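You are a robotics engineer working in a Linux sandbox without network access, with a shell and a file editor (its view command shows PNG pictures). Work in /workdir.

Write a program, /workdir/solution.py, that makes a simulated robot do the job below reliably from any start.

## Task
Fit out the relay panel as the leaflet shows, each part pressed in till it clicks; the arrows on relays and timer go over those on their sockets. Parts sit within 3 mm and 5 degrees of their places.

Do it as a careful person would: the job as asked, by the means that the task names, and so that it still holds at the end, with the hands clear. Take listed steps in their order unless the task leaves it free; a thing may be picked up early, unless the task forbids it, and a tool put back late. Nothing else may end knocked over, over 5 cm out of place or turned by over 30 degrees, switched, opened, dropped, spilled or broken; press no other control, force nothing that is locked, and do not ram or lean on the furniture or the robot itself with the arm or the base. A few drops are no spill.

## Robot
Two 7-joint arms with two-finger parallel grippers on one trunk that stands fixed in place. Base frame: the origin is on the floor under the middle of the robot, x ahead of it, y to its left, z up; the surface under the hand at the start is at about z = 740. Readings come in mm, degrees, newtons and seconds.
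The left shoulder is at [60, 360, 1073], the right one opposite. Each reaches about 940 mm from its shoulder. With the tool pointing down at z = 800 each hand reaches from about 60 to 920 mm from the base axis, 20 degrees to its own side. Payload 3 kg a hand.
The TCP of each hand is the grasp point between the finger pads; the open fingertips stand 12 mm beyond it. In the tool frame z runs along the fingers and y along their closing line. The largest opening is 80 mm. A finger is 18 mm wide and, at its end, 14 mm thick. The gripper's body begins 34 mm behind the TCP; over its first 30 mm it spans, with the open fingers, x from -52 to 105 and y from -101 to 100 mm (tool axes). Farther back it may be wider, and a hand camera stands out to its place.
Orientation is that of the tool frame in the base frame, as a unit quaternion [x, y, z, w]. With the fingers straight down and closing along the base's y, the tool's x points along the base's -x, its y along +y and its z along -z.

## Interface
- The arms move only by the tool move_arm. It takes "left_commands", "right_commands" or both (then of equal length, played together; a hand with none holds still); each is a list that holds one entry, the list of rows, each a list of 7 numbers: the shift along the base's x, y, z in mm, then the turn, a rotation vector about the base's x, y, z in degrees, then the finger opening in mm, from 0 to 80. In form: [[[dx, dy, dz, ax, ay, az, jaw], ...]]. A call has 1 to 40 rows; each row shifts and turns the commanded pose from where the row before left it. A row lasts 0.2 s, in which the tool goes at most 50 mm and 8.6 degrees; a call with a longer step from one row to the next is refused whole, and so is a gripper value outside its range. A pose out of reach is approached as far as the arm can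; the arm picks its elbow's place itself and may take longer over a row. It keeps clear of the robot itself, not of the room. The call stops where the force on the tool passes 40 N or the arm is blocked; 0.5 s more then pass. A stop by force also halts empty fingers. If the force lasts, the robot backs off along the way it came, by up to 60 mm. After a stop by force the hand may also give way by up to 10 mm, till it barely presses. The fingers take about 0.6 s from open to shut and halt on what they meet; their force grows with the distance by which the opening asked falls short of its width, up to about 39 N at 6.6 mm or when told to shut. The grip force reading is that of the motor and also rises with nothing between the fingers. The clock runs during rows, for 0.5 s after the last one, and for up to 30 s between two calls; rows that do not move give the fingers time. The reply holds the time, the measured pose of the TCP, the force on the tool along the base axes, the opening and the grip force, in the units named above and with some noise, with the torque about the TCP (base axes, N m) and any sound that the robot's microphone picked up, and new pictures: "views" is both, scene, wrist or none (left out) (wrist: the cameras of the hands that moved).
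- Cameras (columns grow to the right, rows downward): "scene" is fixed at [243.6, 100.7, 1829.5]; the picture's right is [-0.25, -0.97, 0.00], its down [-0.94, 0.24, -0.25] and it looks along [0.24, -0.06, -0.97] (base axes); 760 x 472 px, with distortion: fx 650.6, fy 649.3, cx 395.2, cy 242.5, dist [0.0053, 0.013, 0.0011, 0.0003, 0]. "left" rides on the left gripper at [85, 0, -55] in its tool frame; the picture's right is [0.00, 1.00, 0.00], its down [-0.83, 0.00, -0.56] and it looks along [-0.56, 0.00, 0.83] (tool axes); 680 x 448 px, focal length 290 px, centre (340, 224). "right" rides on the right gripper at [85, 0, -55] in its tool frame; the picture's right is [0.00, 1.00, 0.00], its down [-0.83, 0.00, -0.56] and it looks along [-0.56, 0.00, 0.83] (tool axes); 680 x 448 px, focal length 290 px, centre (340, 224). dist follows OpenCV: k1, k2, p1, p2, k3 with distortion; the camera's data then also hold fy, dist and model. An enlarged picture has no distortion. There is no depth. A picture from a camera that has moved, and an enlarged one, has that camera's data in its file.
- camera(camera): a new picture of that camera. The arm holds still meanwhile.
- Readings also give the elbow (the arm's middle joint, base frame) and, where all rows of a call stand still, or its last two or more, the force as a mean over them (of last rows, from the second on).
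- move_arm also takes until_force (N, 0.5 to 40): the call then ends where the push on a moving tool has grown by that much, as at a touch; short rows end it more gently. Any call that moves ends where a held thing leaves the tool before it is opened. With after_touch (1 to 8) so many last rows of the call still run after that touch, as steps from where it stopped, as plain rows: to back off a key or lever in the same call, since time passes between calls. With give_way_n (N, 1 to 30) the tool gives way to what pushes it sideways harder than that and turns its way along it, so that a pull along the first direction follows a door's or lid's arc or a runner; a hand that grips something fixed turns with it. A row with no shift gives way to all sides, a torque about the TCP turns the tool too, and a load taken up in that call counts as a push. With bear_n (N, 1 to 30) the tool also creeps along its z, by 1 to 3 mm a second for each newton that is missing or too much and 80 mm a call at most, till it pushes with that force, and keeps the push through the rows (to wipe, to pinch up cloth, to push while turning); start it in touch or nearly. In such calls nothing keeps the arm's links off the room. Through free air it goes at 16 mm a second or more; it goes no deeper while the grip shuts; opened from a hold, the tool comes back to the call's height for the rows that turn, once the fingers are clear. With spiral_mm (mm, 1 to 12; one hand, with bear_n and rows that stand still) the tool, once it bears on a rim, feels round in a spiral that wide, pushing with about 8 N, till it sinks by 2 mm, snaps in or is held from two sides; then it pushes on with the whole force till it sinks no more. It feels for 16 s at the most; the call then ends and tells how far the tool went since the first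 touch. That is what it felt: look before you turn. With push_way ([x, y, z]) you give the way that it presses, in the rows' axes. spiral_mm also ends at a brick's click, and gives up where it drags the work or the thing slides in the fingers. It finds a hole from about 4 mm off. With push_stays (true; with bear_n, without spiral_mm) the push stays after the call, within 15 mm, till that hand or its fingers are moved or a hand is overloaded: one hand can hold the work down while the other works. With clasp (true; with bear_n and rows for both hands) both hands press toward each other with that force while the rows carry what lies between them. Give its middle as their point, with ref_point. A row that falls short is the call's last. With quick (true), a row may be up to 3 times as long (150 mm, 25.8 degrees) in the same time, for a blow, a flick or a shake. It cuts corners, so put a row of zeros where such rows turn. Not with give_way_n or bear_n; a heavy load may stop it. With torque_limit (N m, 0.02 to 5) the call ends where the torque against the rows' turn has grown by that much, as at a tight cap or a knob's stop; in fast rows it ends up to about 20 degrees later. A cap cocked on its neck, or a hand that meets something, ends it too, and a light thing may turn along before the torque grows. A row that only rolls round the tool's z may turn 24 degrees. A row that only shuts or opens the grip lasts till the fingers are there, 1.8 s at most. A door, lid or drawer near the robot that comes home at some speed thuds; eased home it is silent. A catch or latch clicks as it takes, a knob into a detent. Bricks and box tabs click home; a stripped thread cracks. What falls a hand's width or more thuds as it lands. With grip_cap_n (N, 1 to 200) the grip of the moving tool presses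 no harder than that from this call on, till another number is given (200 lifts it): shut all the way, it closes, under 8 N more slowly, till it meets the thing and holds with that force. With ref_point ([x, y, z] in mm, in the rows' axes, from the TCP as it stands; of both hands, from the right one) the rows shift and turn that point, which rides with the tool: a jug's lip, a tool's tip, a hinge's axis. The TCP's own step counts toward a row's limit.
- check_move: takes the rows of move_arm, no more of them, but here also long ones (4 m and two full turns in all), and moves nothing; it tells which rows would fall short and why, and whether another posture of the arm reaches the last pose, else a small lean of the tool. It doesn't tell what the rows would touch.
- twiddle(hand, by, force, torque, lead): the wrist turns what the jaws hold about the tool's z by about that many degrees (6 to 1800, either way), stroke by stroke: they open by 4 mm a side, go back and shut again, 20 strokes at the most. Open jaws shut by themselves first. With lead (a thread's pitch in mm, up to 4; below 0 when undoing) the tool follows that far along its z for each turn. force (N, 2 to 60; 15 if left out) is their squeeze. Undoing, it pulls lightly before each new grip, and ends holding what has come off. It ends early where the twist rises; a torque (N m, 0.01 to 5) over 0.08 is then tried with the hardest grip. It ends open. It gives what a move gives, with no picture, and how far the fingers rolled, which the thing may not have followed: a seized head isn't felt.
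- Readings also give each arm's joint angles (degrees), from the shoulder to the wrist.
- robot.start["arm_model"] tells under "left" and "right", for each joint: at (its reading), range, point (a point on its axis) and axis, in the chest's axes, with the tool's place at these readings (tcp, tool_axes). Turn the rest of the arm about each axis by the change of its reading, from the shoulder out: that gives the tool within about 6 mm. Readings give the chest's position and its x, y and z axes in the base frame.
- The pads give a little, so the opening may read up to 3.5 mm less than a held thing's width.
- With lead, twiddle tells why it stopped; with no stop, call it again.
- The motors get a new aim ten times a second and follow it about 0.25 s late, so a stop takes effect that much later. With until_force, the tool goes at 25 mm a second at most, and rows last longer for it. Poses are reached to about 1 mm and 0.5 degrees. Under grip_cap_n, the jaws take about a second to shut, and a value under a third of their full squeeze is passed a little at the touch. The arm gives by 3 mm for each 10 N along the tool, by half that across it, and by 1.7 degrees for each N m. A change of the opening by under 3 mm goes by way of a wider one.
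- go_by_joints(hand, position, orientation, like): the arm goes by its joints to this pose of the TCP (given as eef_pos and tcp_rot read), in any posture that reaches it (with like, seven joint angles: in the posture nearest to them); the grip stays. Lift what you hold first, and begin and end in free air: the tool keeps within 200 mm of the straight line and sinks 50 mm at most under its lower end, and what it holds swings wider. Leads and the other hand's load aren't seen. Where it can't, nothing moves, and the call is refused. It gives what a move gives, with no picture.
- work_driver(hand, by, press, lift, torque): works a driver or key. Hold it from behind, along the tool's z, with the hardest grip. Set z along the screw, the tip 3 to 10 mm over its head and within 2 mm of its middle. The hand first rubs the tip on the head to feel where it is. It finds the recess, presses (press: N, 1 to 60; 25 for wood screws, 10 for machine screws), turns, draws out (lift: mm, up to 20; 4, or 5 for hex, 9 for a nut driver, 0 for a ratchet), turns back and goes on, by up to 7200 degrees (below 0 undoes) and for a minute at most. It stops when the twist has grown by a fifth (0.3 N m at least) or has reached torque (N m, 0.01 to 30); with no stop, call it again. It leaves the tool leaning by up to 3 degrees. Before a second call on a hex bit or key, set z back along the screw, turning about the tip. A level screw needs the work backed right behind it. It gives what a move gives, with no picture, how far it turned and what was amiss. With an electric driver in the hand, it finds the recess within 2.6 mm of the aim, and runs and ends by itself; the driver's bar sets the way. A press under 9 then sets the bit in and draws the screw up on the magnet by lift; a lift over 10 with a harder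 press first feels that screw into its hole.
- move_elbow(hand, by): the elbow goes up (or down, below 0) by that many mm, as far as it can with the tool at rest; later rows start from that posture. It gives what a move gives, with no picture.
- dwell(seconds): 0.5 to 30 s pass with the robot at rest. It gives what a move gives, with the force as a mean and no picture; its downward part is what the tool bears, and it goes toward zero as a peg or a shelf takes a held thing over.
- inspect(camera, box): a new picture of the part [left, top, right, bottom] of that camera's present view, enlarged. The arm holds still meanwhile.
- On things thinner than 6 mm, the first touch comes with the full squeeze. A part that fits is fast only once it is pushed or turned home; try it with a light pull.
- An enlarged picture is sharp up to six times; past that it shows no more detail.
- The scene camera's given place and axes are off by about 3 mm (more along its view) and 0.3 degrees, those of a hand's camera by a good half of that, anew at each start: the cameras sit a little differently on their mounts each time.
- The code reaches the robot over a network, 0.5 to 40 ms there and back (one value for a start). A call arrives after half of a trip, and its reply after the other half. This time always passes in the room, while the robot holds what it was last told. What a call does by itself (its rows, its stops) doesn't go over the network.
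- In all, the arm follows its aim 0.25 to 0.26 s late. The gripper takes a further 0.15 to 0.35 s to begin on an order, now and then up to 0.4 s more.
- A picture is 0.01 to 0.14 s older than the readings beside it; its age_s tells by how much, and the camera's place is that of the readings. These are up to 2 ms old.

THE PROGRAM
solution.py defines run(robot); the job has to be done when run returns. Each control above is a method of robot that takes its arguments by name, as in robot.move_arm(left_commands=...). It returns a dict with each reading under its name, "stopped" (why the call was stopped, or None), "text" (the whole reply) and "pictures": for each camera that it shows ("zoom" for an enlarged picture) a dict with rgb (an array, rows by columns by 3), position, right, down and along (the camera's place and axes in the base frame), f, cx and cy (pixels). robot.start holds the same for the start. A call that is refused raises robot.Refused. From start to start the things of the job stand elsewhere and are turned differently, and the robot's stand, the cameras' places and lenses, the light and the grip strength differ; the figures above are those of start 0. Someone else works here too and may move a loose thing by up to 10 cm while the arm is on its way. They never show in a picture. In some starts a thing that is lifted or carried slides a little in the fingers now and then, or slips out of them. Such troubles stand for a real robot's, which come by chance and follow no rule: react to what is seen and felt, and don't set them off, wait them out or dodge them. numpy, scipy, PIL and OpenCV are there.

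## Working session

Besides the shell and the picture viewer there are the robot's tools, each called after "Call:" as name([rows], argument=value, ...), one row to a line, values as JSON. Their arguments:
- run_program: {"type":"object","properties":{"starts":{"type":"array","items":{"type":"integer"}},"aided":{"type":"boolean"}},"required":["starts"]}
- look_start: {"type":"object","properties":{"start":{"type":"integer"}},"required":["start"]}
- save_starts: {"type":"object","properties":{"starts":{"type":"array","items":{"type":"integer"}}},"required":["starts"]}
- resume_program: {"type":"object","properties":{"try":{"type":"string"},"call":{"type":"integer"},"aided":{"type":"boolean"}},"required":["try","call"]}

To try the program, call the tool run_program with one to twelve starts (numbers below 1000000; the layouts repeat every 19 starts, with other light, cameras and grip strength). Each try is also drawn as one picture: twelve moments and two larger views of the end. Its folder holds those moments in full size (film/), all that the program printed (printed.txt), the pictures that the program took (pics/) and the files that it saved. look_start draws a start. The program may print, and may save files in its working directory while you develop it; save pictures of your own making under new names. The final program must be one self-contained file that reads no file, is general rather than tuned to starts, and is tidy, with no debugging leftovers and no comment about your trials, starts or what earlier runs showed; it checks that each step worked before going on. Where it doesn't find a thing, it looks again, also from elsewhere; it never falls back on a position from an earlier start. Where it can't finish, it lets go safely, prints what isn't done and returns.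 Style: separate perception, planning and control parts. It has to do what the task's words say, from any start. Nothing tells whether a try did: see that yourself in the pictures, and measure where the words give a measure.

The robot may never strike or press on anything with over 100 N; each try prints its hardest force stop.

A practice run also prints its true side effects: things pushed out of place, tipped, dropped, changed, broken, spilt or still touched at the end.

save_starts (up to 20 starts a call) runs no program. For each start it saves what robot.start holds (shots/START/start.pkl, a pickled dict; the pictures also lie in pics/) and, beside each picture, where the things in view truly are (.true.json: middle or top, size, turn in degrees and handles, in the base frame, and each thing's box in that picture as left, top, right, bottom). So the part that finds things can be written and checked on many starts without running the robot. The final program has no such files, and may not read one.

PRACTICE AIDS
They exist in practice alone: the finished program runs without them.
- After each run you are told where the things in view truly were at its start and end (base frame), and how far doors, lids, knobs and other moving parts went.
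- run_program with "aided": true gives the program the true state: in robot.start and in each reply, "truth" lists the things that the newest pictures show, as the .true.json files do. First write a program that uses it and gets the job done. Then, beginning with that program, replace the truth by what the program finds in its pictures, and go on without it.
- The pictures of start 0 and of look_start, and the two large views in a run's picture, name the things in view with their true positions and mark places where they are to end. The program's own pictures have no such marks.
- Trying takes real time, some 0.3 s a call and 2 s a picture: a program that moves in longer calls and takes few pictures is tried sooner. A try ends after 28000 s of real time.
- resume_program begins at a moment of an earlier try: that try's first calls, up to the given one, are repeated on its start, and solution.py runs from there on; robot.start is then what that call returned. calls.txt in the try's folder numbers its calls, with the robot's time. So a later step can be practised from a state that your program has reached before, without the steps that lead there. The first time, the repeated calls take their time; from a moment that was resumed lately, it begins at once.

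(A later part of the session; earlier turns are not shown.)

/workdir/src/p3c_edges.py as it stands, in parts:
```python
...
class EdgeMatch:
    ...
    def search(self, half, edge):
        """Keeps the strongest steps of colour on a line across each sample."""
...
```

```bash
cd /workdir; cat src/p6_job.py
```

```text
# ======================================================================================
# The job
# ======================================================================================

# Where a hand stops to look over its half of the table: x, y outward, and its yaw outward.
SURVEYS = [[(400, 340, 0), (400, 115, 0), (620, 115, 0), (620, 340, 0)],
           [(480, 400, 30), (330, 200, -20), (520, 30, -40), (700, 230, 20)]]
HOVER = 42.0
EMPTY = 5.0  # shut fingers that are no farther apart hold nothing
TRIES_PER_SLOT = 20
REPEATS = 6  # of one and the same trouble


class Job:
    """Brings the parts to their slots, one hand at a time."""

    def __init__(self, robot):
        self.arms = {side: Arm(robot, side) for side in ("left", "right")}
        self.reaches = {side: arm.reach for side, arm in self.arms.items()}
        self.arm = self.arms["left"]  # the one at work
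        self.world = World()
        self.held = None  # the move whose part is in its hand
        self.studied = set()  # the parts seen from close by since anything moved them
        self.scene_of_work = None  # where things may have changed last

    # ---------------------------------------------------------------- getting about

    def terrain(self):
        return Terrain(self.world.things, self.world.table)

    def way_to(self, goal):
        arm, held = self.arm, self.held
        load = carry(inverse(held.grasp), held.part.kind.skin) if held else np.zeros((0, 3))
        return route(arm.reach, self.terrain(), arm.aim, goal, arm.jaw, load)

    def go(self, goal):
        self.arm.follow(self.way_to(goal))

    def can_go(self, goal):
        try:
            return self.arm.can_follow(self.way_to(goal))
        except Trouble:
            return False

    def park(self):
        if not self.arm.near(self.arm.rest, 20):
            self.go(self.arm.rest)

    def use(self, side):
        if side != self.arm.side:
            self.park()
            self.arm = self.arms[side]

    def use_nearer_arm(self, place):
        ease = {side: reach.ease(place[None] + 150 * Z)[0] for side, reach in self.reaches.items()}
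        if ease[self.arm.side] < 0:
            self.use(max(ease, key=ease.get))

    # ---------------------------------------------------------------- looking

    def look(self, target, wishes, span=None, subject=None):
        """Views of a place, taken by the hand at work from the wished directions."""
        if not self.held:
            self.arm.set_jaw(OPEN)
        screens = [thing for thing in self.world.things
                   if thing.kind is LEAFLET or (subject and thing is not subject and not thing.kind.flat)]
        views = []
        for tool in viewpoints(self.arm.reach, self.terrain(), screens, target, wishes):
            if self.can_go(tool):
                self.go(tool)
                views.append(self.arm.view(target, span))
        return views

    def survey(self, stops):
        """Both hands look over the whole table from high up."""
        self.park()
        views = []
        for arm in self.arms.values():
            arm.set_jaw(OPEN)
            pictures, outward = [], -arm.reach.sign
            for x, y, yaw in stops:
                arm.follow([tool_pose([x, outward * y, 1050], outward * yaw, 12)])
                pictures.append(arm.picture())
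            arm.follow([arm.rest])
            arm.tone = mat_tone(pictures) if arm.tone is None else arm.tone
            views += [View(picture, OPEN, arm.tone, arm.mount) for picture in pictures]
        if self.world.table is None:
            self.world.table = table_outline(views)
            self.reaches["right"].wall = self.world.table[:, 1].min()
        self.world.update(views)
        self.studied.clear()

    def settle_doubts(self):
        """Looks from close by at what might be a part that is lacking."""
        doubts, self.world.doubts = self.world.doubts, []
        for part in doubts:
            if self.world.lacking([part.kind]):
                self.world.things.append(part)
                self.use_nearer_arm(part.position)
                self.study(part)

    def find_everything(self):
        self.settle_doubts()
        for stops in SURVEYS:
            if not self.world.complete():
                self.survey(stops)
                self.settle_doubts()

    def look_round(self, place):
        """Finds the things anew, first round a place and then, if need be, all over the table."""
        self.use_nearer_arm(place)
        self.world.update(self.look(np.r_[place[:2], TABLE + 20], WIDE_VIEWS))
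        self.studied.clear()
        self.find_everything()

    def calibrate(self):
        """Finds from views of the panel how the working hand's camera sits on its mount."""
        for _ in range(3):
            panel = self.world.panel
            self.scene_of_work = panel.position
            views = self.look(panel.position + 19 * Z, MOUNT_VIEWS, 220)
            mount, pose, support = fit_mount(views, PANEL.shape, panel.pose, self.world.screens())
            if support > 0.5:
                self.arm.mount = mount
                return self.world.set_pose(panel, pose)
            self.survey(SURVEYS[0])

    def study(self, part):
        """Looks at a part from close by to find just how it lies; forgets it if it is not there."""
        self.scene_of_work = part.position
        views, sighting = [], Sighting(part, 0.0, 0.0)
        for wishes in (CLOSE_VIEWS, OTHER_VIEWS):
            views += self.look(part.position, wishes, 2.4 * part.kind.radius + 45, part)
            if len(views) > 1:
                sighting = examine(self.world.evidence(part, views), part.position, 120)
                part.pose = sighting.thing.pose
                if sighting.edges > 0.74 or sighting.colours < -0.15:
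                    break
        if not sighting.borne_out or sighting.edges < 0.55:
            self.world.things.remove(part)
            return False
        self.world.refit_boards(views, part.position)
        self.studied.add(part)
        return True

    # ---------------------------------------------------------------- choosing

    def feasible(self, move):
        """Whether there is a free way for a move, and the arm can follow it."""
        self.use(move.side)
        arm, goal = self.arm, move.goal @ move.grasp
        terrain = Terrain(self.world.apart_from(move.part), self.world.table)
        start = arm.aim if self.held else move.part.pose @ move.grasp
        load = carry(inverse(move.grasp), move.part.kind.skin)
        try:
            corners = [] if self.held else route(arm.reach, self.terrain(), arm.aim, start, arm.jaw)
            corners += route(arm.reach, terrain, start, goal, move.width, load)
        except Trouble:
            return False
        return arm.can_follow(corners)

    def first_feasible(self, moves):
        ordered = sorted(moves, key=lambda move: move.cost - 1.0 * (move.side == self.arm.side))
        return next((move for move in ordered[:6] + ordered[6::8] if self.feasible(move)), None)

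    def choose(self, slot):
        """The next move for a slot, once the part to be moved has been seen from close by."""
        while True:
            move = self.first_feasible(next_moves(slot, self.world, self.reaches))
            if move and move.part in self.studied:
                return move
            unseen = [part for part in self.world.loose() if part.kind is slot.kind and part not in self.studied]
            if not any(part.kind is slot.kind for part in self.world.loose()):
                raise Trouble(f"no {slot.kind.name} is found")
            if not move and not unseen:
                raise Trouble(f"no way is seen to bring the {slot.kind.name}")
            if not move:
                self.use_nearer_arm(unseen[0].position)
            part = move.part if move else unseen[0]
            if not self.study(part):
                raise Trouble(f"the {part.kind.name} is not where it was")

    def choose_for_held(self, slot):
        """The best move for the part in the hand as it sits there now."""
        held, world = self.held, self.world
        planner = MovePlanner(held.part, world.things, world, self.reaches, held)
        goal = world.seat_for(held.goal, held.slot) if held.slot else held.goal
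        options = [lambda: planner.onto(goal, held.slot)] if slot else []
        if slot and slot.kind is held.part.kind:
            options += [functools.partial(planner.toward, slot, world.panel, detours) for detours in range(3)]
        options.append(lambda: planner.aside([world.panel.position]))
        for option in options:
            move = self.first_feasible(option())
            if move:
                return move
        raise Trouble(f"no place is seen for the {held.part.kind.name}")

    # ---------------------------------------------------------------- handling

    def check_hold(self):
        width = self.arm.width
        if not (width > EMPTY if self.held.pinch else abs(width - self.held.width) < 4.5):
            raise Trouble(f"the {self.held.part.kind.name} is not in the fingers")

    def pick(self, move):
        arm, part, world = self.arm, move.part, self.world
        self.scene_of_work = part.position
        self.go(backed(part.pose @ move.grasp, HOVER))
        arm.set_jaw(move.width + 2 * move.gap)
        views = [arm.view()]
        sighting = refine(world.evidence(part, views), part.pose, freedom=ON_TABLE)
        tool = sighting.thing.pose @ move.grasp
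        world.mishaps.append(tool)
        if not sighting.borne_out or world.disturbed(views, part.position):
            raise Trouble("things do not lie as they did")
        self.studied.discard(part)
        for height, pace in [(HOVER - 5, 3), (15, 4), (0, 2)]:
            if not arm.creep(backed(tool, height), pace, 5.0):
                break
        if not arm.near(tool, 3):
            raise Trouble(f"the fingers met something above the {part.kind.name}")
        arm.set_jaw(0.0)
        move.grasp = move.grasp @ shift(*carry(inverse(tool), arm.pose[:3, 3]) * [1, 0, 1])
        self.held = move
        world.things.remove(part)
        self.check_hold()
        self.lift()
        world.mishaps.pop()

    def lift(self):
        """Draws the held part up a little, and leaves it alone if it is fast."""
        arm, kind = self.arm, self.held.part.kind
        arm.relax()
        came_up = arm.creep(raised(arm.aim, 22), 3.0, 20.0)
        self.check_hold()
        if not came_up:
            self.let_go()
            raise Trouble(f"the {kind.name} does not come up")

    def measure(self):
        """Finds how the part sits in the hand and, over a slot, where the panel is."""
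        arm, held = self.arm, self.held
        self.check_hold()
        kind, middle = held.part.kind, (arm.pose @ inverse(held.grasp))[:3, 3]
        views = [arm.view(middle - 10 * Z, 2 * kind.radius + 40)] + ([arm.view()] if held.slot else [])
        sighting = fit_in_hand(views[0], kind, views[0].tool @ inverse(held.grasp), self.world.screens())
        as_expected = sighting.borne_out and np.linalg.norm(sighting.thing.position - middle) < 6
        if not as_expected and sighting.edges < 0.8:
            raise Trouble(f"the {kind.name} is not seen in the fingers")
        held.part.pose, held.grasp = sighting.thing.pose, inverse(sighting.thing.pose) @ views[0].tool
        if held.slot and not self.world.refit_panel(views, held.part):
            self.world.update(self.look(self.world.panel.position, WIDE_VIEWS), SCENERY)

    def line_up(self, slot):
        """Carries the held part over its goal, and corrects the plan by what is seen there."""
        for _ in range(5):
            self.go(raised(self.held.goal @ self.held.grasp, HOVER))
            self.measure()
            self.held = self.choose_for_held(slot)
            if self.arm.near(raised(self.held.goal @ self.held.grasp, HOVER), 8, 6):
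                return
        raise Trouble(f"the {self.held.part.kind.name} does not come into line")

    def let_go(self):
        """Opens the hand just enough and lifts it off the part."""
        arm, held = self.arm, self.held
        self.scene_of_work = arm.pose[:3, 3]
        arm.relax()
        held.part.pose = tidied(held.part.kind, arm.pose @ inverse(held.grasp))
        arm.set_jaw(max(held.width, arm.width) + 2 * held.release)
        self.held = None
        self.world.things.append(held.part)
        if not arm.creep(raised(arm.aim, HOVER), 4.0, 6.0):
            raise Trouble("the fingers caught on something")

    def put_down(self):
        arm, tool = self.arm, self.held.goal @ self.held.grasp
        if arm.creep(raised(tool, HOVER - 5), 3.0, 4.0) and arm.creep(raised(tool, 4), 4.0, 4.0):
            if arm.creep(raised(tool, -3), 0.6, 2.5):
                arm.creep(raised(tool, -25), 1.0, 2.5)
        self.check_hold()
        if arm.pose[2, 3] > tool[2, 3] + 9:
            raise Trouble("something lies in the way")
        self.let_go()

    def press_in(self):
        """Brings the held part down on its seat and presses it; tells whether it clicked."""
        arm, held = self.arm, self.held
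        above = held.part.kind.entry + 3.5
        tool = held.goal @ held.grasp
        if not (arm.creep(raised(tool, HOVER - 5), 3.0, 4.0) and arm.creep(raised(tool, above + 3), 4.0, 4.0)):
            return False
        self.measure()
        tool = self.world.seat_for(held.goal, held.slot) @ held.grasp
        if not (arm.near(raised(tool, above), 6, 6) and arm.creep(raised(tool, above), 1.0, 4.0)):
            return False
        for force in (16.0, 24.0, 32.0):
            way = arm.aim[2, 3] - tool[2, 3] + 0.3 * force + 1.5
            arm.creep(raised(arm.aim, -way), 0.8, max(force - arm.force[2], 2.0))
            if arm.clicked:
                return True
        return False

    def confirm(self, part, slot):
        """Checks by eye that a part is home."""
        world = self.world
        views = [self.arm.view(part.position, 2 * part.kind.radius + 60)]
        glance = refine(world.evidence(part, views), world.seat_for(part.pose, slot), 4.0, UP_OR_DOWN)
        at_a_glance = glance.borne_out and world.in_slot(glance.thing.pose, slot)
        if not (at_a_glance or self.study(part) and world.in_slot(part.pose, slot)):
            raise Trouble(f"the {part.kind.name} is not home")
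        world.seat(part, slot)

    def deliver(self, slot):
        """Takes the held part to its slot, or to a place on the way there."""
        for _ in range(3):
            self.line_up(slot)
            if not self.held.slot:
                return self.put_down()
            part = self.held.part
            if self.press_in():
                self.let_go()
                return self.confirm(part, slot)
            self.check_hold()
            self.lift()
        raise Trouble(f"the {self.held.part.kind.name} does not click in")

    def lay_aside(self):
        """Puts the held part on a free place or, failing that, down where it is."""
        arm = self.arm
        try:
            self.held.slot = None
            self.held = self.choose_for_held(None)
            self.go(raised(self.held.goal @ self.held.grasp, HOVER))
            self.put_down()
        except Trouble:
            if self.held and arm.width > EMPTY:
                arm.creep(raised(arm.aim, TABLE - arm.aim[2, 3]), 2.0, 3.0)
                self.let_go()

    def empty_hand(self):
        """Gets rid of a part that is still in the hand, and lifts the hand clear."""
        arm = self.arm
        arm.send([STILL] * 3)
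        if self.held and arm.width > EMPTY:
            arm.relax()
            if arm.creep(raised(arm.aim, 12), 1.0, 5.0):
                self.lay_aside()
            else:
                self.let_go()
        if self.held:
            print(f"The {self.held.part.kind.name} is out of the fingers.")
            self.held, self.scene_of_work = None, arm.pose[:3, 3]
        if arm.pose[2, 3] < TABLE + 130:
            arm.creep(raised(arm.aim, TABLE + 130 - arm.aim[2, 3]), 5.0, 10.0)

    # ---------------------------------------------------------------- the whole

    def prepare(self):
        for arm in self.arms.values():
            arm.follow([raised(arm.aim, max(1040 - arm.aim[2, 3], 1)), arm.rest])
        for stops in SURVEYS:
            if any(self.world.lacking(kinds) for kinds, _ in SCENERY):
                self.survey(stops)
        if self.world.lacking([PANEL]):
            raise Trouble("the panel is not found")
        for side in reversed(self.arms):
            self.use(side)
            self.calibrate()
        self.find_everything()

    def advance(self, slot):
        """Makes one move toward filling a slot."""
        move = self.choose(slot)
        if move.part.kind is slot.kind and self.world.in_slot(move.part.pose, slot, 0.8):
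            self.world.seat(move.part, slot)
        else:
            self.pick(move)
            if move.pinch:
                self.lay_aside()
                self.look_round(self.scene_of_work)
            else:
                self.deliver(slot)

    def fill(self, slot):
        upset, troubles = False, []
        for _ in range(TRIES_PER_SLOT):
            try:
                if upset:
                    self.empty_hand()
                    self.look_round(self.scene_of_work)
                upset = False
                self.advance(slot)
            except (Trouble, self.arm.robot.Refused) as trouble:
                print(f"{slot.name}: {trouble}")
                upset = True
                troubles.append(str(trouble))
                if troubles.count(troubles[-1]) > REPEATS:
                    break
            if slot in self.world.seated:
                return print(f"{slot.name}: home")
        raise Trouble(f"the {slot.name} could not be fitted")

    def do(self):
        self.prepare()
        for slot in SLOTS:
            self.fill(slot)

    def finish(self):
        if self.world.table is not None:
            self.empty_hand()
            self.park()


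def run(robot):
    job = Job(robot)
    for stage in (job.do, job.finish):
        try:
            stage()
        except (Trouble, robot.Refused) as trouble:
            print(f"Given up: {trouble}")
    undone = [slot.name for slot in SLOTS if slot not in job.world.seated]
    print("Not done: " + ", ".join(undone) if undone else "All parts are home.")
```

```bash
cd /workdir; cp -r src tmp/src_bak4; ls runs | tail -30; cat tmp/a4.py; cat tmp/a3.py; cat tmp/hook.py; grep -h -o "stopped[^|]*" runs/023*/log.txt | sed 's/[0-9.]\+/N/g' | sort | uniq -c | sort -rn | head
```

```text
021_start56
021_start57
021_start58
021_start59
021_start60
021_start61
022_start69
022_start70
022_start71
022_start72
022_start73
022_start74
022_start75
022_start76
022_start77
022_start80
022_start81
022_start85
023_start86
023_start87
023_start88
023_start89
023_start90
023_start91
023_start92
023_start93
023_start94
023_start95
023_start96
023_start97
import sys
ARG=sys.argv[1:]; sys.argv=['x','y']
exec(open('/workdir/tmp/a3.py').read())
old=fit_in_hand
def new(views,kind,pose,others): return fit_in_hand(views[0],kind,pose,others)
S=[o for o in D if o['tilt0']<1 and (o['truth']['tilt']<2 or o['kind']=='fuse' and np.linalg.norm(o['p']-o['truth']['centre'])<2 and o['tilt']<1)]
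S=S[int(ARG[0])::int(ARG[1])]; rng=np.random.default_rng(0)
res={}
for o in S:
    v=mkview(o); kind=KINDS[o['kind']]; T=[t for t in held_out(o) if not t.kind.flat]; ax=v.tool[:3,:3].T
    for mode in ('asis','slid','swung'):
        st=start(o); 
        if mode!='asis':
            st=placed(st,o['p'] if np.linalg.norm(o['p']-o['truth']['centre'])<1.5 else np.array(o['truth']['centre']))
            d=Z*rng.uniform(2,12)+rng.normal(size=3)*1.5; d-=ax[1]*(d@ax[1]); st=stepped(st,np.r_[d,0,0,0])
            if mode=='swung':
                tcp=v.tool[:3,3]; st=shift(*tcp)@turn(ax[1],rng.normal()*10)@shift(*-tcp)@st
        for name,f in (('old',lambda:old([v],kind,st)),('new',lambda:new([v],kind,st,T))):
            if name=='old' and len(ARG)>2: continue
            t=time.time(); s=f(); d,dt=err(o,s.thing.pose)
            if o['kind']=='fuse': dt=abs(90-angle_between(s.thing.pose[:3,0],Z))
            dy=wrap(heading(s.thing.pose[:3,0])-o['truth']['yaw']); dy=wrap(2*dy)/2 if 'fuse' in o['kind'] else dy; bad=np.linalg.norm(d)>2.6 or abs(dt)>3.5 or abs(dy)>4 and o['kind']!='fuse'
            res.setdefault((mode,name),[]).append((bad,time.time()-t,not s.borne_out))
            if bad and name=='new' or not s.borne_out and name=='new': print(o['run'],o['n'],o['kind'],mode,d.round(1),round(dt,1),round(dy),'c%.2f e%.2f'%(s.colours,s.edges),flush=True)
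for k,v in res.items(): print(k,len(v),'bad',sum(x[0] for x in v),'rejected',sum(x[2] for x in v),'time',np.mean([x[1] for x in v]).round(2))
exec(open('/workdir/tmp/st.py').read())
import time,sys
cv2.setNumThreads(1)
D=pickle.load(open('/workdir/tmp/inhand2.pkl','rb'))
def mkview(o):
    p=dict(o['pic']); p['rgb']=cv2.imdecode(p['rgb'],1); p['position']=p['position']+o['offset']
    v=View(p,o['width'],o['tone'],o['mount']); v.rgb=p['rgb']; return v
def others(o):
    T=[Thing(KINDS[k],p) for k,p in o['things']]
    return T
def held_out(o):
    # the state was saved before the pick: drop the part that is in the hand
    T=others(o); same=[t for t in T if t.kind.name==o['kind']]
    panel=[t for t in T if t.kind is PANEL][0]
    seated=lambda t:any(s.kind is t.kind and np.linalg.norm((panel.pose@s.seat)[:3,3]-t.position)<3 for s in SLOTS)
    return [t for t in T if t.kind.name!=o['kind'] or seated(t)]
def start(o): return shift(*o['p0'])@turn(Z,o['yaw0'])
def err(o,pose):
    t=o['truth']; d=pose[:3,3]-t['centre']
    if o['kind']=='fuse': tl=abs(90-angle_between(pose[:3,0],Z)); tt=tl if t['tilt']>15 or True else t['tilt']; return d,0.0 if t['tilt']>3 else tl-t['tilt']
    return d,angle_between(pose[:3,2],Z)-t['tilt']
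def get(run,n): return [o for o in D if o['run']==run and o['n']==n][0]
if __name__=='__main__' and len(sys.argv)==1:
  ims=[]
  for run,n in [('022_start76',345),('019_start41',102),('021_start50',157),('022_start70',192),('019_start49',655),('019_start47',522),('021_start57',1139),('021_start57',1206),('019_start42',950)]:
    o=get(run,n); v=mkview(o); kind=KINDS[o['kind']]; ev=Evidence(kind,[v],[])
    axes=v.tool[:3,:3].T; freedom=np.block([[axes,np.zeros((3,3))],[np.zeros(3),axes[1]]])
    tp=shift(*o['truth']['centre'])@turn(Z,o['yaw0'])
    pose,e=fit_edges([v],kind.shape,tp,2.0,freedom)
    print(run,n,o['kind'],'truth-start fit',fmt(pose),'c%.2f e%.2f'%(ev.agreement(pose),e),'| was c',o['c'],'e',o['e'],o['truth']['centre'],o['truth']['tilt'])
    im=v.rgb.copy(); m=EdgeMatch(v,kind.shape,pose,1)
    for p in m.pixels: cv2.circle(im,tuple(np.rint(p).astype(int)),1,(0,255,255),-1)
    ims.append(im)
  show(ims)


# ---- dev hook ----
import pickle, time, traceback
_real_run = run
JOB = []
class _Rec:
    def __init__(s, robot):
        s.r, s.start, s.Refused = robot, robot.start, robot.Refused
        s.f = open('rec.pkl', 'wb'); s.n = 0; s.log = open('log.txt', 'w', buffering=1); s.dump('start', {}, robot.start); s.truth = {}; s.dropped = set(); s.rng = np.random.default_rng((int(np.asarray(robot.start["pictures"]["scene"]["rgb"]).sum()) if INJECT else 0) + SEED)
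    def dump(s, name, kw, reply):
        r = dict(reply)
        r['pictures'] = {k: {**p, 'rgb': cv2.imencode('.png', np.asarray(p['rgb']))[1]} for k, p in (reply.get('pictures') or {}).items()}
        pickle.dump((name, kw, r), s.f); s.f.flush()
    def inject(s, kw):
        h = 'left' if 'left_commands' in kw else 'right'; rows = np.array(kw[h + '_commands'][0]); job = JOB[0]
        level = np.linalg.norm(rows.sum(0)[:2])
        if not (job.held and level > 30 and len(job.world.seated) not in s.dropped and s.rng.random() < abs(INJECT)): return s.r.move_arm(**kw)
        k = s.rng.integers(max(len(rows) - 3, 1))
        if INJECT < 0:
            at = carry(inverse(job.world.panel.pose), job.arm.aim[:3, 3] + np.cumsum(rows[:, :3], 0)); over = np.flatnonzero((np.abs(at[:, 0]) < 135) & (np.abs(at[:, 1]) < 65))
            if not len(over): return s.r.move_arm(**kw)
            k = max(s.rng.choice(over[:max(1, len(over) - 1)]) - s.rng.integers(1, 3), 0)
        s.dropped.add(len(job.world.seated))
        rows = np.r_[rows, np.zeros((4, 7))][:k + 4]; rows[k:, 6] = min(job.held.width + 10, 80)
        s.r.move_arm(**{h + '_commands': [rows.tolist()]}); s.n += 1
        r = dict(s.r.move_arm(**{h + '_commands': [[[0.] * 7] * 3]})); r['stopped'] = 'INJECTED slip'; s.dump('filler', {}, {})
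        print('INJECT', job.held.part.kind.name, r[h + '_eef_pos'], file=s.log)
        return r
    def __getattr__(s, name):
        def call(**kw):
            s.n += 1
            try: r = s.inject(kw) if name == 'move_arm' and INJECT else getattr(s.r, name)(**kw)
            except s.Refused as e:
                s.dump(name, kw, {'refused': str(e)}); print(f'#{s.n} REFUSED', e, file=s.log); raise
            s.dump(name, kw, r)
            if name == 'move_arm':
                h = 'left' if 'left_commands' in kw else 'right'; rows = np.array(kw[h + '_commands'][0])
                extra = [l[:90] for l in r['text'].split('\n') if l.startswith('heard') or 'reach' in l or 'leant' in l]
                print(f"#{s.n} t{r['time']:.0f} {h[0]} n{len(rows)} d{np.round(rows.sum(0)[:3],1).tolist()} uf{kw.get('until_force',0):.0f} -> {r[h+'_eef_pos']} F{r[h+'_wrist_force']} w{r[h+'_width']}", (r['stopped'] or '')[:95], *extra, file=s.log)
            elif name == 'go_by_joints': h = kw['hand']; print(f"#{s.n} joints {h[0]} -> {r[h+'_eef_pos']} {r[h+'_joint angles']} {r['stopped']}", file=s.log)
            else: print(f'#{s.n} {name}', r['text'][:150] if name == 'check_move' and 'short' in r['text'] else '', file=s.log)
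            return r
        return call
def _fmt(v):
    if isinstance(v, Sighting): return f'S({_fmt(v.thing)} c{v.colours:.2f} e{v.edges:.2f})'
    if isinstance(v, Thing): return f'{v.kind.name}@{_fmt(v.pose)}'
    if isinstance(v, Move): return f'Move({_fmt(v.part)} {v.side} grasp{np.round(v.grasp[:3,3],1).tolist()} lean{angle_between(v.grasp[:3,2],-Z):.1f} w{v.width} gap{v.gap:.1f} {"PINCH" * v.pinch} rel{v.release} -> {_fmt(v.goal)} {v.slot and v.slot.name} c{v.cost:.1f})'
    if isinstance(v, Slot): return v.name
    if isinstance(v, np.ndarray) and v.shape == (4, 4): return f'{np.round(v[:3,3],1).tolist()}y{heading(v[:3,0]):.1f}t{angle_between(v[:3,2],Z):.1f}'
    if isinstance(v, np.ndarray): return str(np.round(v, 1).tolist())
    if isinstance(v, (float, np.floating)): return f'{v:.2f}'
    if isinstance(v, tuple): return '(' + ', '.join(map(_fmt, v)) + ')'
    if isinstance(v, (bool, np.bool_, str, type(None))): return str(v)
    if isinstance(v, list) and not v: return '[]'
    if isinstance(v, list) and v and isinstance(v[0], Sighting): return ' '.join(map(_fmt, v))
    return '.'
def _trace(log):
    def wrap(f, name, pre, post=None):
        def g(*a, **k):
            if pre: print('>', name, *[_fmt(x) for x in a[1:]], file=log)
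            t = time.time()
            try: r = f(*a, **k)
            except Trouble as e: print('!', name, e, file=log); raise
            if r is not None or post: print('<', name, _fmt(r), post(*a) if post else '', f'[{time.time()-t:.1f}s]', file=log)
            return r
        return g
    for n in 'survey look_round calibrate study settle_doubts choose choose_for_held pick let_go put_down press_in confirm empty_hand fill'.split(): setattr(Job, n, wrap(getattr(Job, n), n, True))
    World.refit_panel = wrap(World.refit_panel, 'refit_panel', False, lambda w, *a: _fmt(w.panel))
    World.update = wrap(World.update, 'update', False, lambda w, *a: ' | '.join(_fmt(t) for t in w.things))
    for n in ('disturbed',): setattr(World, n, wrap(getattr(World, n), n, False))
    World.in_slot = wrap(World.in_slot, 'in_slot', False, lambda w, s, slot, *a: _fmt(s) + ' seat ' + _fmt(w.panel.pose @ slot.seat))
    G = globals()
    _init, _view, _study = Job.__init__, View.__init__, G['examine']
    def init(job, robot): _init(job, robot); JOB.append(job)
    Job.__init__ = init
    states = open('states.pkl', 'wb'); _choose = Job.choose
    def state(job): w = job.world; return dict(n=job.arm.robot.n, table=w.table, things=[(t.kind.name, t.pose) for t in w.things], seated={s.name: w.things.index(t) for s, t in w.seated.items()}, mishaps=w.mishaps, mounts={h: a.mount for h, a in job.arms.items()}, tones={h: a.tone for h, a in job.arms.items()}, offsets={h: np.mean(a.camera_offsets, 0) for h, a in job.arms.items()})
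    for n in ('choose', 'study', 'pick', 'look_round'):
        def saver(job, *a, f=getattr(Job, n), n=n):
            pickle.dump((n, state(job)), states); states.flush(); return f(job, *a)
        setattr(Job, n, saver)
    G['fit_in_hand'] = wrap(G['fit_in_hand'], 'fit_in_hand', False, lambda v, k, p, o: 'from ' + _fmt(p))
    G['fit_mount'] = wrap(G['fit_mount'], 'fit_mount', False)
    G['examine'] = wrap(G['examine'], 'examine', False)
    _find = G['find']; _wfind = wrap(_find, 'find', False); G['find'] = lambda k, c, *a: (_wfind if c else _find)(k, c, *a)
    _refine = G['refine']
    def refine2(evidence, pose, reach=3.0, freedom=None):
        r = _refine(evidence, pose, reach, freedom)
        if freedom is UP_OR_DOWN: print('< glance', _fmt(r), file=log)
        if freedom is ON_TABLE: print('< hover', _fmt(r), 'from', _fmt(pose), file=log)
        return r
    G['refine'] = refine2
    _next, pinched, rng = G['next_moves'], {}, np.random.default_rng(int(time.time() * 1000) % 9999)
    def next2(slot, world, reaches):
        moves = _next(slot, world, reaches)
        if INJECT and moves and pinched.setdefault(slot, rng.random() < 0.12):
            part = moves[0].part; planner = MovePlanner(part, world.apart_from(part), world, reaches, pinch=True)
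            planner.picks = planner.picks + 30 * rng.random(planner.picks.shape[1])
            if part in JOB[0].studied: pinched[slot] = False
            return planner.aside([world.panel.position]) or moves
        return moves
    G['next_moves'] = next2
def run(robot):
    cv2.setNumThreads(1)
    r = _Rec(robot); _trace(r.log); t = time.time()
    import builtins
    G = globals(); lines = []
    def quiet(*a, **k):
        if 'file' in k: return builtins.print(*a, **k)
        builtins.print('PRINT', *a, file=r.log)
        if not str(a[0]).endswith(': home') and lines.count(a[0]) < 2: builtins.print(f'#{r.n}', *a)
        lines.append(a[0])
    G['print'] = quiet
    _real_run(r); builtins.print('real', round(time.time() - t), 'cpu', round(time.process_time()))
     35 stopped in row N (left hand): the force on the tool changed by as much as was asked; the comma heard: snap
     20 stopped in row N (right hand): the force on the tool changed by as much as was asked; the comm
     16 stopped in row N (right hand): the force on the tool changed by as much as was asked; the comm heard: snap
     13 stopped in row N (left hand): the force on the tool changed by as much as was asked; the comma
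     10 stopped in row N (left hand): the force on the tool changed by as much as was asked; the comman
      8 stopped in row N (right hand): the force on the tool changed by as much as was asked; the comma
      3 stopped in row N (right hand): the held thing left the tool; the commanded pose is now the meas
      2 stopped on its way
      1 stopped in row N (right hand): the held thing left the tool; the commanded pose is now the mea
```

```bash
cd /workdir; cat tmp/lg.sh tmp/l2.sh; sh tmp/lg.sh 023_start89 508 540 220; awk 'length>120{print FILENAME": "FNR": "length}' src/*.py; awk 'length>110' src/*.py | wc -l
```

```text
#!/bin/bash
# lg.sh run from_call to_call [width]
awk -v a=$2 -v b=$3 '/^#[0-9]+/{n=substr($1,2)+0} n>=a&&n<=b' /workdir/runs/$1/log.txt | grep -v "inspect\|camera\|check_move $\|disturbed False" | sed 's/stopped in row \([0-9]*\) ([a-z]* hand): the force on the tool changed.*the comma/STOP\1/' | cut -c1-${4:-190}
#!/bin/bash
/workdir/tmp/lg.sh $1 $2 $3 400 | grep -v "^#[0-9]* t[0-9]* [lr] n[0-9]* d.* uf0 [^S]*$\|joints\|settle_doubts\|in_slot False\|< choose Move\|> choose\|< update\|refit_panel True\|empty_hand\|< study True\|< find" | sed 's/ from \[.*//; s/ \[[0-9.]*s\]//' | cut -c1-${4:-175}
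< fit_in_hand S(green plug@[715.6, 78.5, 809.8]y11.1t0.2 c0.86 e0.95) from [716.0, 78.4, 809.8]y11.1t0.2 [4.4s]
< refit_panel True panel@[607.4, 26.2, 740.0]y10.9t0.0 [0.4s]
> choose_for_held green plug X1
< choose_for_held Move(green plug@[715.6, 78.5, 809.8]y11.1t0.2 right grasp[0.5, -0.1, 12.2] lean0.0 w15.0 gap0.0  rel8.0 -> [715.6, 77.7, 768.3]y10.9t0.0 green plug X1 c3.8)  [2.7s]
> press_in
#511 t803 r n2 d[0.0, -0.4, -4.9] uf4 -> [716.4, 77.4, 816.6] F[-0.9, 0.1, -0.3] w14.3 
#512 t804 r n6 d[-0.1, 0.1, -20.7] uf4 -> [716.7, 77.7, 797.0] F[0.5, 0.5, -0.4] w14.3 
< fit_in_hand S(green plug@[716.0, 77.5, 784.5]y10.6t0.2 c0.86 e0.95) from [716.4, 77.6, 784.7]y10.6t0.2 [2.9s]
< refit_panel True panel@[608.0, 26.0, 740.0]y10.9t0.0 [0.6s]
#515 t807 r n4 d[0.8, -0.2, -2.9] uf4 -> [716.8, 77.3, 794.1] F[-0.9, -0.8, -0.9] w14.3 
#516 t811 r n25 d[0.0, 0.0, -19.4] uf17 -> [717.0, 77.7, 787.5] F[-1.4, -0.3, 1.0] w14.3 stopped in row 18 (right hand): the force on the tool changed by as much as was asked; the comm
#517 t815 r n20 d[0.0, 0.0, -15.4] uf23 -> [717.4, 77.8, 787.8] F[-2.3, 0.0, 3.8] w14.3 stopped in row 15 (right hand): the force on the tool changed by as much as was asked; the comm
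#518 t819 r n23 d[0.0, 0.0, -18.1] uf28 -> [716.9, 77.8, 787.3] F[-1.8, -0.6, 3.7] w14.3 stopped in row 19 (right hand): the force on the tool changed by as much as was asked; the comm
< press_in False  [21.2s]
#519 t820 r n1 d[0.0, 0.0, 0.0] uf0 -> [716.9, 77.8, 787.3] F[-2.4, -0.9, 3.9] w14.3 
#520 t822 r n8 d[0.0, 0.0, 22.0] uf20 -> [717.9, 77.0, 808.7] F[-0.4, 0.8, 0.2] w14.3 
#521 t824 r n5 d[0.0, 0.0, 29.7] uf0 -> [716.6, 76.9, 837.7] F[0.0, 0.2, 0.0] w14.3 
#522 t824 r n1 d[-0.6, 0.2, -0.0] uf6 -> [716.5, 76.9, 837.4] F[-0.2, 0.9, -0.5] w14.3 
#523 t826 r n4 d[0.0, 0.3, -15.6] uf6 -> [716.5, 77.7, 822.3] F[-0.2, 0.0, 0.1] w14.3 
< fit_in_hand S(green plug@[716.1, 77.9, 809.9]y11.3t0.4 c0.86 e0.95) from [715.8, 77.8, 809.7]y11.3t0.4 [3.3s]
< refit_panel True panel@[607.7, 26.3, 740.0]y10.8t0.0 [0.3s]
> choose_for_held green plug X1
< choose_for_held Move(green plug@[716.1, 77.9, 809.9]y11.3t0.4 right grasp[0.6, -0.1, 12.3] lean0.0 w15.0 gap0.0  rel8.0 -> [716.0, 77.5, 768.3]y10.8t0.0 green plug X1 c3.8)  [2.1s]
> press_in
#527 t828 r n2 d[0.1, -0.2, -5.1] uf4 -> [716.6, 77.6, 817.7] F[0.1, 0.2, 0.2] w14.3 
#528 t830 r n6 d[0.0, -0.0, -21.0] uf4 -> [716.5, 77.4, 795.7] F[-0.8, 0.8, -0.1] w14.3 
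< fit_in_hand S(green plug@[715.8, 77.2, 783.3]y10.8t0.4 c0.87 e0.95) from [716.2, 77.2, 783.5]y10.8t0.4 [1.1s]
< refit_panel True panel@[607.9, 25.9, 740.0]y10.8t0.0 [0.2s]
#531 t832 r n3 d[0.6, -0.3, -2.6] uf4 -> [717.3, 77.4, 793.7] F[0.2, 0.7, -0.3] w14.3 
#532 t837 r n25 d[0.0, 0.0, -19.3] uf16 -> [717.4, 77.8, 787.7] F[-0.3, -1.1, 0.9] w14.3 stopped in row 19 (right hand): the force on the tool changed by as much as was asked; the comm
#533 t840 r n20 d[0.0, 0.0, -15.6] uf23 -> [717.3, 77.8, 787.6] F[-1.5, -1.2, 3.0] w14.3 stopped in row 17 (right hand): the force on the tool changed by as much as was asked; the comm
#534 t846 r n23 d[0.0, 0.0, -17.9] uf29 -> [716.9, 77.8, 779.9] F[-15.6, -7.9, 23.4] w14.3  heard: snap
< press_in True  [19.4s]
> let_go
#535 t846 r n1 d[-0.4, 0.0, 10.2] uf0 -> [716.9, 77.7, 779.9] F[-3.4, -1.3, 4.5] w14.3 
#536 t848 r n3 d[0.0, 0.0, 0.0] uf0 -> [716.9, 77.7, 779.9] F[-0.6, -0.3, -0.7] w31.4 
#537 t851 r n11 d[0.0, 0.0, 42.0] uf6 -> [717.2, 77.5, 819.3] F[0.3, 0.8, 0.3] w31.4 
> confirm green plug@[716.0, 77.6, 767.4]y10.8t0.0 green plug X1
< glance S(green plug@[716.3, 77.1, 767.0]y10.8t0.0 c0.74 e0.88)
< in_slot True [716.3, 77.1, 767.0]y10.8t0.0 seat [716.3, 77.1, 768.3]y10.8t0.0 [0.0s]
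PRINT green plug X1: home
> fill orange plug X2
> choose orange plug X2
#539 t853 r n1 d[0.0, 0.0, 4.8] uf0 -> [717.1, 77.5, 824.4] F[1.1, 0.2, -0.1] w31.4 
#540 t855 r n9 d[-79.3, -119.4, 119.0] uf0 -> [637.1, -41.8, 942.6] F[0.3, 0.2, -0.7] w31.4 
src/p3b_search.py: 93: 122
src/p3b_search.py: 114: 125
22
```

```bash
cd /workdir; python3 - <<'E'
import glob,re,collections
stats=collections.defaultdict(list)
for f in sorted(glob.glob('runs/0[12][0-9]_*/log.txt')):
    run=f.split('/')[1]
    if int(run[:3])<16: continue
    L=open(f).read().split('\n'); kind=None; i=0
    while i<len(L):
        l=L[i]
        m=re.match(r'< choose_for_held Move\(([a-z ]+)@.* lean([\d.]+) w([\d.]+)',l)
        if m: kind=m.group(1); lean=float(m.group(2)); w=m.group(3)
        if l.startswith('> press_in'):
            n=0; last=''
            while i<len(L) and not re.match(r'[<!] press_in',L[i]):
                m=re.search(r' uf(\d+) ',L[i])
                if m and int(m.group(1))>6: n+=1; last=L[i]
                i+=1
            if i<len(L):
                res=L[i][2:22]
                stats[kind].append((n,'True' in res))
                if n!=1 or 'True' not in res: print(run,kind,'lean',lean,'w',w,n,L[i][:50],last[:110])
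        i+=1
for k,v in stats.items(): print(k,collections.Counter(v))
E
```

```text
018_start16 relay lean 0.0 w 34.0 2 < press_in True  [24.7s] #695 t1138 l n26 d[0.0, 0.0, -20.0] uf24 -> [482.0, -92.6, 806.1] F[-0.6, 0.3, 1.4] w33.8 stopped in row 26 (l
019_start38 orange plug lean 0.0 w 15.0 2 < press_in True  [16.6s] #757 t1244 l n15 d[0.0, 0.0, -12.0] uf24 -> [459.9, -70.7, 779.6] F[-8.0, 5.0, 19.2] w14.7  heard: snap
019_start39 relay lean 0.0 w 34.0 2 < press_in True  [15.4s] #528 t829 l n24 d[0.0, 0.0, -18.4] uf25 -> [513.8, -119.6, 807.9] F[-4.5, 6.5, 15.0] w34.0  heard: snap
019_start39 green plug lean 0.0 w 15.0 2 < press_in True  [14.5s] #657 t1070 r n20 d[0.0, 0.0, -15.4] uf24 -> [645.3, -64.4, 779.8] F[-7.0, -4.8, 19.6] w14.2  heard: snap
019_start39 orange plug lean 0.0 w 15.0 2 < press_in True  [16.3s] #703 t1147 l n20 d[0.0, 0.0, -15.4] uf23 -> [640.7, -124.4, 779.9] F[-5.6, 3.9, 17.1] w14.1  heard: snap
019_start41 fuse lean 7.5 w 13.7 0 < press_in False  [2.2s] 
019_start41 fuse lean 12.7 w 13.7 0 < press_in False  [2.3s] 
019_start41 fuse lean 5.6 w 13.7 0 < press_in False  [2.0s] 
019_start41 relay lean 0.0 w 34.0 2 < press_in True  [17.5s] #426 t669 l n25 d[0.0, 0.0, -19.9] uf25 -> [638.3, -49.8, 806.6] F[-8.2, 8.0, 17.3] w33.5  heard: snap
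019_start41 green plug lean 0.0 w 15.0 2 < press_in True  [13.8s] #639 t992 l n16 d[0.0, 0.0, -12.4] uf23 -> [634.3, -177.4, 780.3] F[-9.7, 6.0, 16.9] w14.1  heard: snap
019_start41 orange plug lean 0.0 w 15.0 2 < press_in True  [14.1s] #683 t1057 l n12 d[0.0, 0.0, -9.4] uf26 -> [574.2, -176.0, 780.2] F[-3.3, -0.8, 10.8] w14.4  heard: snap
019_start42 orange plug lean 0.0 w 15.0 0 < press_in False  [5.5s] 
019_start43 relay lean 0.0 w 34.0 2 < press_in True  [14.1s] #413 t704 l n25 d[0.0, 0.0, -19.9] uf24 -> [546.9, -12.3, 813.5] F[0.3, -1.0, -3.8] w33.7 stopped in row 19 (l
019_start45 orange plug lean 0.0 w 15.0 2 < press_in True  [16.5s] #719 t1218 l n15 d[0.0, 0.0, -11.8] uf24 -> [619.6, -129.2, 781.5] F[-4.2, 5.5, 13.0] w14.1  heard: snap
019_start46 relay lean 0.0 w 34.0 2 < press_in True  [16.6s] #345 t511 l n24 d[0.0, 0.0, -19.0] uf25 -> [641.0, 59.0, 807.4] F[-5.4, 3.6, 17.1] w33.8  heard: snap
019_start47 fuse lean 0.0 w 13.7 2 < press_in True  [13.6s] #194 t294 l n16 d[0.0, 0.0, -12.7] uf24 -> [614.2, 143.5, 778.0] F[-7.5, 7.8, 20.6] w13.1  heard: snap
019_start47 green plug lean 0.0 w 15.0 0 < press_in False  [9.7s] 
019_start47 orange plug lean 22.5 w 15.0 2 < press_in True  [16.0s] #592 t922 r n15 d[0.0, 0.0, -11.5] uf24 -> [584.0, -69.3, 779.4] F[-6.7, -2.0, 17.1] w14.4  heard: snap
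019_start48 relay lean 0.0 w 34.0 2 < press_in True  [15.3s] #395 t583 r n25 d[0.0, 0.0, -19.9] uf24 -> [666.9, -68.3, 813.2] F[-7.0, -3.2, 15.7] w33.6  heard: snap
019_start49 green plug lean 0.0 w 15.0 2 < press_in True  [13.4s] #760 t1177 r n13 d[0.0, 0.0, -10.3] uf26 -> [674.8, -212.8, 781.0] F[-6.1, -1.0, 12.2] w14.5  heard: snap
021_start50 fuse lean 0.0 w 13.7 0 < press_in False  [2.5s] 
021_start50 fuse lean 0.0 w 13.7 2 < press_in True  [11.7s] #216 t356 r n14 d[0.0, 0.0, -10.7] uf27 -> [506.9, 179.4, 779.1] F[-4.6, -5.8, 13.3] w13.5  heard: snap
021_start50 relay lean 0.0 w 34.0 2 < press_in True  [15.6s] #1149 t2220 r n25 d[0.0, 0.0, -19.4] uf25 -> [475.5, 93.0, 807.9] F[-5.8, -5.7, 17.1] w33.6  heard: snap
021_start50 green plug lean 0.0 w 15.0 2 < press_in True  [14.0s] #1277 t2439 l n14 d[0.0, 0.0, -11.2] uf24 -> [543.6, -31.4, 779.8] F[-8.3, 3.9, 15.9] w14.2  heard: snap
021_start51 timer lean 0.0 w 34.0 2 < press_in True  [18.2s] #688 t1028 l n25 d[0.0, 0.0, -19.5] uf24 -> [667.6, 2.1, 813.5] F[-6.9, 4.1, 16.4] w33.8  heard: snap
021_start51 green plug lean 0.0 w 15.0 2 < press_in True  [16.1s] #864 t1343 l n16 d[0.0, 0.0, -12.1] uf24 -> [716.9, 77.9, 783.2] F[-5.6, 3.0, 16.6] w14.1  heard: snap
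021_start51 orange plug lean 0.0 w 15.0 2 < press_in True  [15.6s] #905 t1404 l n16 d[0.0, 0.0, -12.3] uf24 -> [728.1, 18.9, 779.5] F[-2.9, 4.0, 14.8] w14.4  heard: snap
021_start52 fuse lean 0.0 w 13.7 2 < press_in True  [13.1s] #166 t278 r n14 d[0.0, 0.0, -10.5] uf27 -> [761.4, -102.8, 779.4] F[-8.2, -5.5, 12.1] w13.0  heard: snap
021_start57 orange plug lean 0.0 w 15.0 0 < press_in False  [6.5s] 
021_start57 orange plug lean 0.0 w 15.0 3 < press_in False  [20.8s] #1211 t2237 l n21 d[0.0, 0.0, -16.4] uf29 -> [460.1, -68.8, 786.5] F[1.1, -0.7, 4.3] w14.5 stopped in row 19 (
021_start58 relay lean 0.0 w 34.0 2 < press_in True  [14.0s] #685 t1208 l n25 d[0.0, 0.0, -19.9] uf24 -> [584.2, -56.1, 807.4] F[-9.4, 6.3, 16.7] w33.9  heard: snap
021_start61 fuse lean 0.0 w 13.7 2 < press_in True  [11.9s] #207 t331 l n20 d[0.0, 0.0, -15.5] uf24 -> [558.4, 33.6, 778.7] F[-6.1, 7.2, 21.2] w13.6  heard: snap
021_start61 timer lean 1.3 w 34.0 2 < press_in True  [17.5s] #882 t1606 l n23 d[0.0, 0.0, -18.3] uf26 -> [503.4, -119.4, 807.6] F[-8.6, 7.0, 14.9] w33.8  heard: snap
022_start69 green plug lean 0.0 w 15.0 2 < press_in True  [18.0s] #637 t968 l n12 d[0.0, 0.0, -9.0] uf29 -> [543.0, -32.0, 779.6] F[-3.2, -0.5, 10.4] w14.4  heard: snap
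022_start70 fuse lean 9.7 w 13.7 0 < press_in False  [2.7s] 
022_start70 relay lean 0.0 w 34.0 3 < press_in True  [27.0s] #333 t476 l n27 d[0.0, 0.0, -21.1] uf34 -> [654.1, 69.1, 807.4] F[-12.5, 9.6, 21.9] w33.9  heard: snap
022_start70 timer lean 0.0 w 34.0 2 < press_in True  [14.7s] #414 t596 r n23 d[0.0, 0.0, -18.4] uf25 -> [667.5, 2.7, 808.1] F[-6.6, -2.6, 11.7] w33.6  heard: snap
022_start70 green plug lean 0.0 w 15.0 2 < press_in True  [19.0s] #542 t822 r n16 d[0.0, 0.0, -12.0] uf24 -> [716.8, 77.3, 784.7] F[-5.8, -4.2, 13.3] w14.2  heard: snap
022_start70 orange plug lean 0.0 w 15.0 3 < press_in False  [18.8s] #601 t913 l n4 d[0.0, 0.0, -2.4] uf13 -> [722.4, 15.9, 789.1] F[-5.9, 3.8, 24.4] w14.5 
022_start70 orange plug lean 0.9 w 15.0 0 < press_in False  [7.7s] 
022_start70 orange plug lean 0.8 w 15.0 0 < press_in False  [7.2s] 
022_start70 orange plug lean 0.0 w 15.0 2 < press_in True  [17.4s] #698 t1045 l n15 d[0.0, 0.0, -11.6] uf24 -> [729.1, 18.4, 780.6] F[-6.0, 4.1, 14.6] w14.2  heard: snap
022_start71 fuse lean 0.0 w 13.7 2 < press_in True  [14.5s] #159 t249 r n21 d[0.0, 0.0, -16.7] uf22 -> [759.5, -136.7, 780.6] F[-5.9, -0.3, 3.2] w13.0 stopped in row 21 (
022_start73 timer lean 0.0 w 34.0 2 < press_in True  [17.9s] #394 t564 r n25 d[0.0, 0.0, -19.9] uf25 -> [488.4, -156.5, 814.4] F[-6.6, -2.6, 20.0] w33.5  heard: snap
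022_start74 timer lean 0.0 w 34.0 2 < press_in True  [16.2s] #558 t1119 r n24 d[0.0, 0.0, -18.8] uf26 -> [509.2, 85.2, 807.0] F[-5.5, -6.3, 16.5] w33.7  heard: snap
022_start76 relay lean 7.6 w 34.0 3 < press_in False  [23.5s] #368 t548 l n29 d[0.0, 0.0, -22.6] uf31 -> [532.5, -9.4, 833.4] F[0.1, 0.1, 2.0] w33.7 stopped in row 22 (left
022_start76 relay lean 7.6 w 34.0 3 < press_in False  [26.6s] #383 t573 l n28 d[0.0, 0.0, -22.4] uf29 -> [533.4, -9.8, 825.7] F[1.0, 0.2, 1.7] w33.7 stopped in row 28 (left
022_start76 relay lean 5.5 w 34.0 3 < press_in False  [23.9s] #398 t597 l n28 d[0.0, 0.0, -21.9] uf31 -> [534.0, -10.2, 825.5] F[-1.6, 0.8, 0.9] w33.7 stopped in row 21 (le
022_start76 green plug lean 0.0 w 15.0 0 < press_in False  [2.9s] 
022_start77 fuse lean 0.0 w 13.7 2 < press_in True  [11.5s] #116 t185 l n17 d[0.0, 0.0, -12.8] uf24 -> [432.1, -80.7, 778.5] F[-9.0, 7.5, 18.3] w13.1  heard: snap
022_start77 relay lean 0.0 w 34.0 2 < press_in True  [14.5s] #427 t662 r n26 d[0.0, 0.0, -20.6] uf23 -> [520.5, -53.5, 808.4] F[-7.5, -5.0, 19.8] w33.6  heard: snap
022_start77 green plug lean 0.0 w 15.0 2 < press_in True  [14.2s] #732 t1188 r n12 d[0.0, 0.0, -9.4] uf27 -> [646.8, -65.4, 781.9] F[-2.3, -1.5, 9.5] w14.2  heard: snap
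022_start77 orange plug lean 0.0 w 15.0 3 < press_in True  [17.9s] #779 t1262 l n23 d[0.0, 0.0, -17.6] uf30 -> [641.5, -124.9, 779.7] F[-9.9, 6.9, 20.3] w14.0  heard: snap
022_start80 green plug lean 0.0 w 15.0 2 < press_in True  [23.9s] #487 t732 r n20 d[0.0, 0.0, -15.2] uf23 -> [572.2, -176.7, 781.2] F[-0.4, -1.5, 0.4] w14.3 stopped in row 20 (
022_start81 relay lean 0.0 w 34.0 2 < press_in True  [13.8s] #495 t762 r n24 d[0.0, 0.0, -19.1] uf26 -> [547.0, -11.5, 809.0] F[-5.8, -3.7, 14.7] w34.1  heard: snap
022_start81 orange plug lean 11.3 w 15.0 2 < press_in True  [15.1s] #793 t1264 r n19 d[0.0, 0.0, -14.9] uf23 -> [480.1, -72.6, 780.1] F[-0.5, 0.1, 0.9] w14.1 stopped in row 19 (r
022_start85 relay lean 0.0 w 34.0 3 < press_in True  [28.0s] #366 t526 r n29 d[0.0, 0.0, -22.5] uf33 -> [657.2, -14.8, 808.1] F[-4.6, -8.6, 21.1] w33.9  heard: snap
022_start85 orange plug lean 22.5 w 15.0 2 < press_in True  [15.1s] #619 t939 r n13 d[0.0, 0.0, -9.8] uf27 -> [583.8, -68.1, 778.8] F[-3.5, -1.1, 13.2] w14.6  heard: snap
023_start88 green plug lean 0.0 w 15.0 2 < press_in True  [18.6s] #506 t778 l n16 d[0.0, 0.0, -12.1] uf24 -> [542.5, -32.0, 781.0] F[-2.9, 2.9, 16.6] w14.3  heard: snap
023_start89 green plug lean 0.0 w 15.0 3 < press_in False  [21.2s] #518 t819 r n23 d[0.0, 0.0, -18.1] uf28 -> [716.9, 77.8, 787.3] F[-1.8, -0.6, 3.7] w14.3 stopped in row 19 (ri
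023_start89 green plug lean 0.0 w 15.0 3 < press_in True  [19.4s] #534 t846 r n23 d[0.0, 0.0, -17.9] uf29 -> [716.9, 77.8, 779.9] F[-15.6, -7.9, 23.4] w14.3  heard: snap
023_start89 orange plug lean 0.0 w 15.0 2 < press_in True  [16.6s] #578 t914 l n4 d[0.0, 0.0, -2.4] uf10 -> [727.5, 18.7, 779.0] F[-2.7, 3.3, 12.1] w14.5  heard: snap
023_start90 relay lean 0.0 w 34.0 2 < press_in True  [18.6s] #433 t659 r n25 d[0.0, 0.0, -19.3] uf25 -> [607.3, -118.6, 808.1] F[-8.7, -7.1, 18.1] w34.0  heard: snap
023_start93 fuse lean 0.0 w 13.7 2 < press_in True  [24.8s] #119 t201 l n16 d[0.0, 0.0, -12.3] uf24 -> [638.5, 4.7, 778.5] F[-6.9, 2.1, 17.9] w13.4  heard: snap
023_start93 fuse lean 0.0 w 13.7 2 < press_in True  [18.6s] #238 t380 l n17 d[0.0, 0.0, -13.2] uf23 -> [650.5, 36.2, 779.1] F[-8.4, 4.0, 16.9] w13.3  heard: snap
023_start93 timer lean 0.0 w 34.0 3 < press_in True  [20.5s] #472 t728 r n26 d[0.0, 0.0, -20.8] uf34 -> [508.9, 85.5, 807.9] F[-7.7, -7.8, 22.2] w34.1  heard: snap
023_start93 green plug lean 0.0 w 15.0 3 < press_in True  [22.1s] #515 t799 r n22 d[0.0, 0.0, -17.1] uf30 -> [429.6, 45.4, 780.0] F[-9.8, -4.4, 23.1] w14.5  heard: snap
023_start94 relay lean 0.0 w 34.0 2 < press_in True  [20.4s] #319 t483 l n24 d[0.0, 0.0, -18.6] uf24 -> [673.2, -113.8, 807.7] F[-5.2, 3.2, 13.0] w33.8  heard: snap
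023_start94 relay lean 1.9 w 34.0 2 < press_in True  [21.5s] #368 t564 r n24 d[0.0, 0.0, -18.8] uf25 -> [673.4, -177.9, 817.6] F[-4.8, -0.5, 14.6] w33.4  heard: snap
023_start96 green plug lean 0.0 w 15.0 2 < press_in True  [14.0s] #930 t1632 r n15 d[0.0, 0.0, -11.4] uf25 -> [646.3, -65.3, 780.6] F[-3.6, -3.7, 15.1] w14.4  heard: snap
023_start96 orange plug lean 0.0 w 15.0 2 < press_in True  [17.1s] #975 t1704 l n16 d[0.0, 0.0, -12.0] uf24 -> [642.5, -125.1, 778.9] F[-6.3, 4.3, 13.9] w14.2  heard: snap
fuse Counter({(1, True): 146, (2, True): 8, (0, False): 5})
fuse cover Counter({(1, True): 45})
relay Counter({(1, True): 124, (2, True): 13, (3, False): 3, (3, True): 2})
timer Counter({(1, True): 38, (2, True): 5, (3, True): 1})
green plug Counter({(1, True): 30, (2, True): 11, (0, False): 2, (3, True): 2, (3, False): 1})
orange plug Counter({(1, True): 29, (2, True): 11, (0, False): 4, (3, False): 2, (3, True): 1})
```

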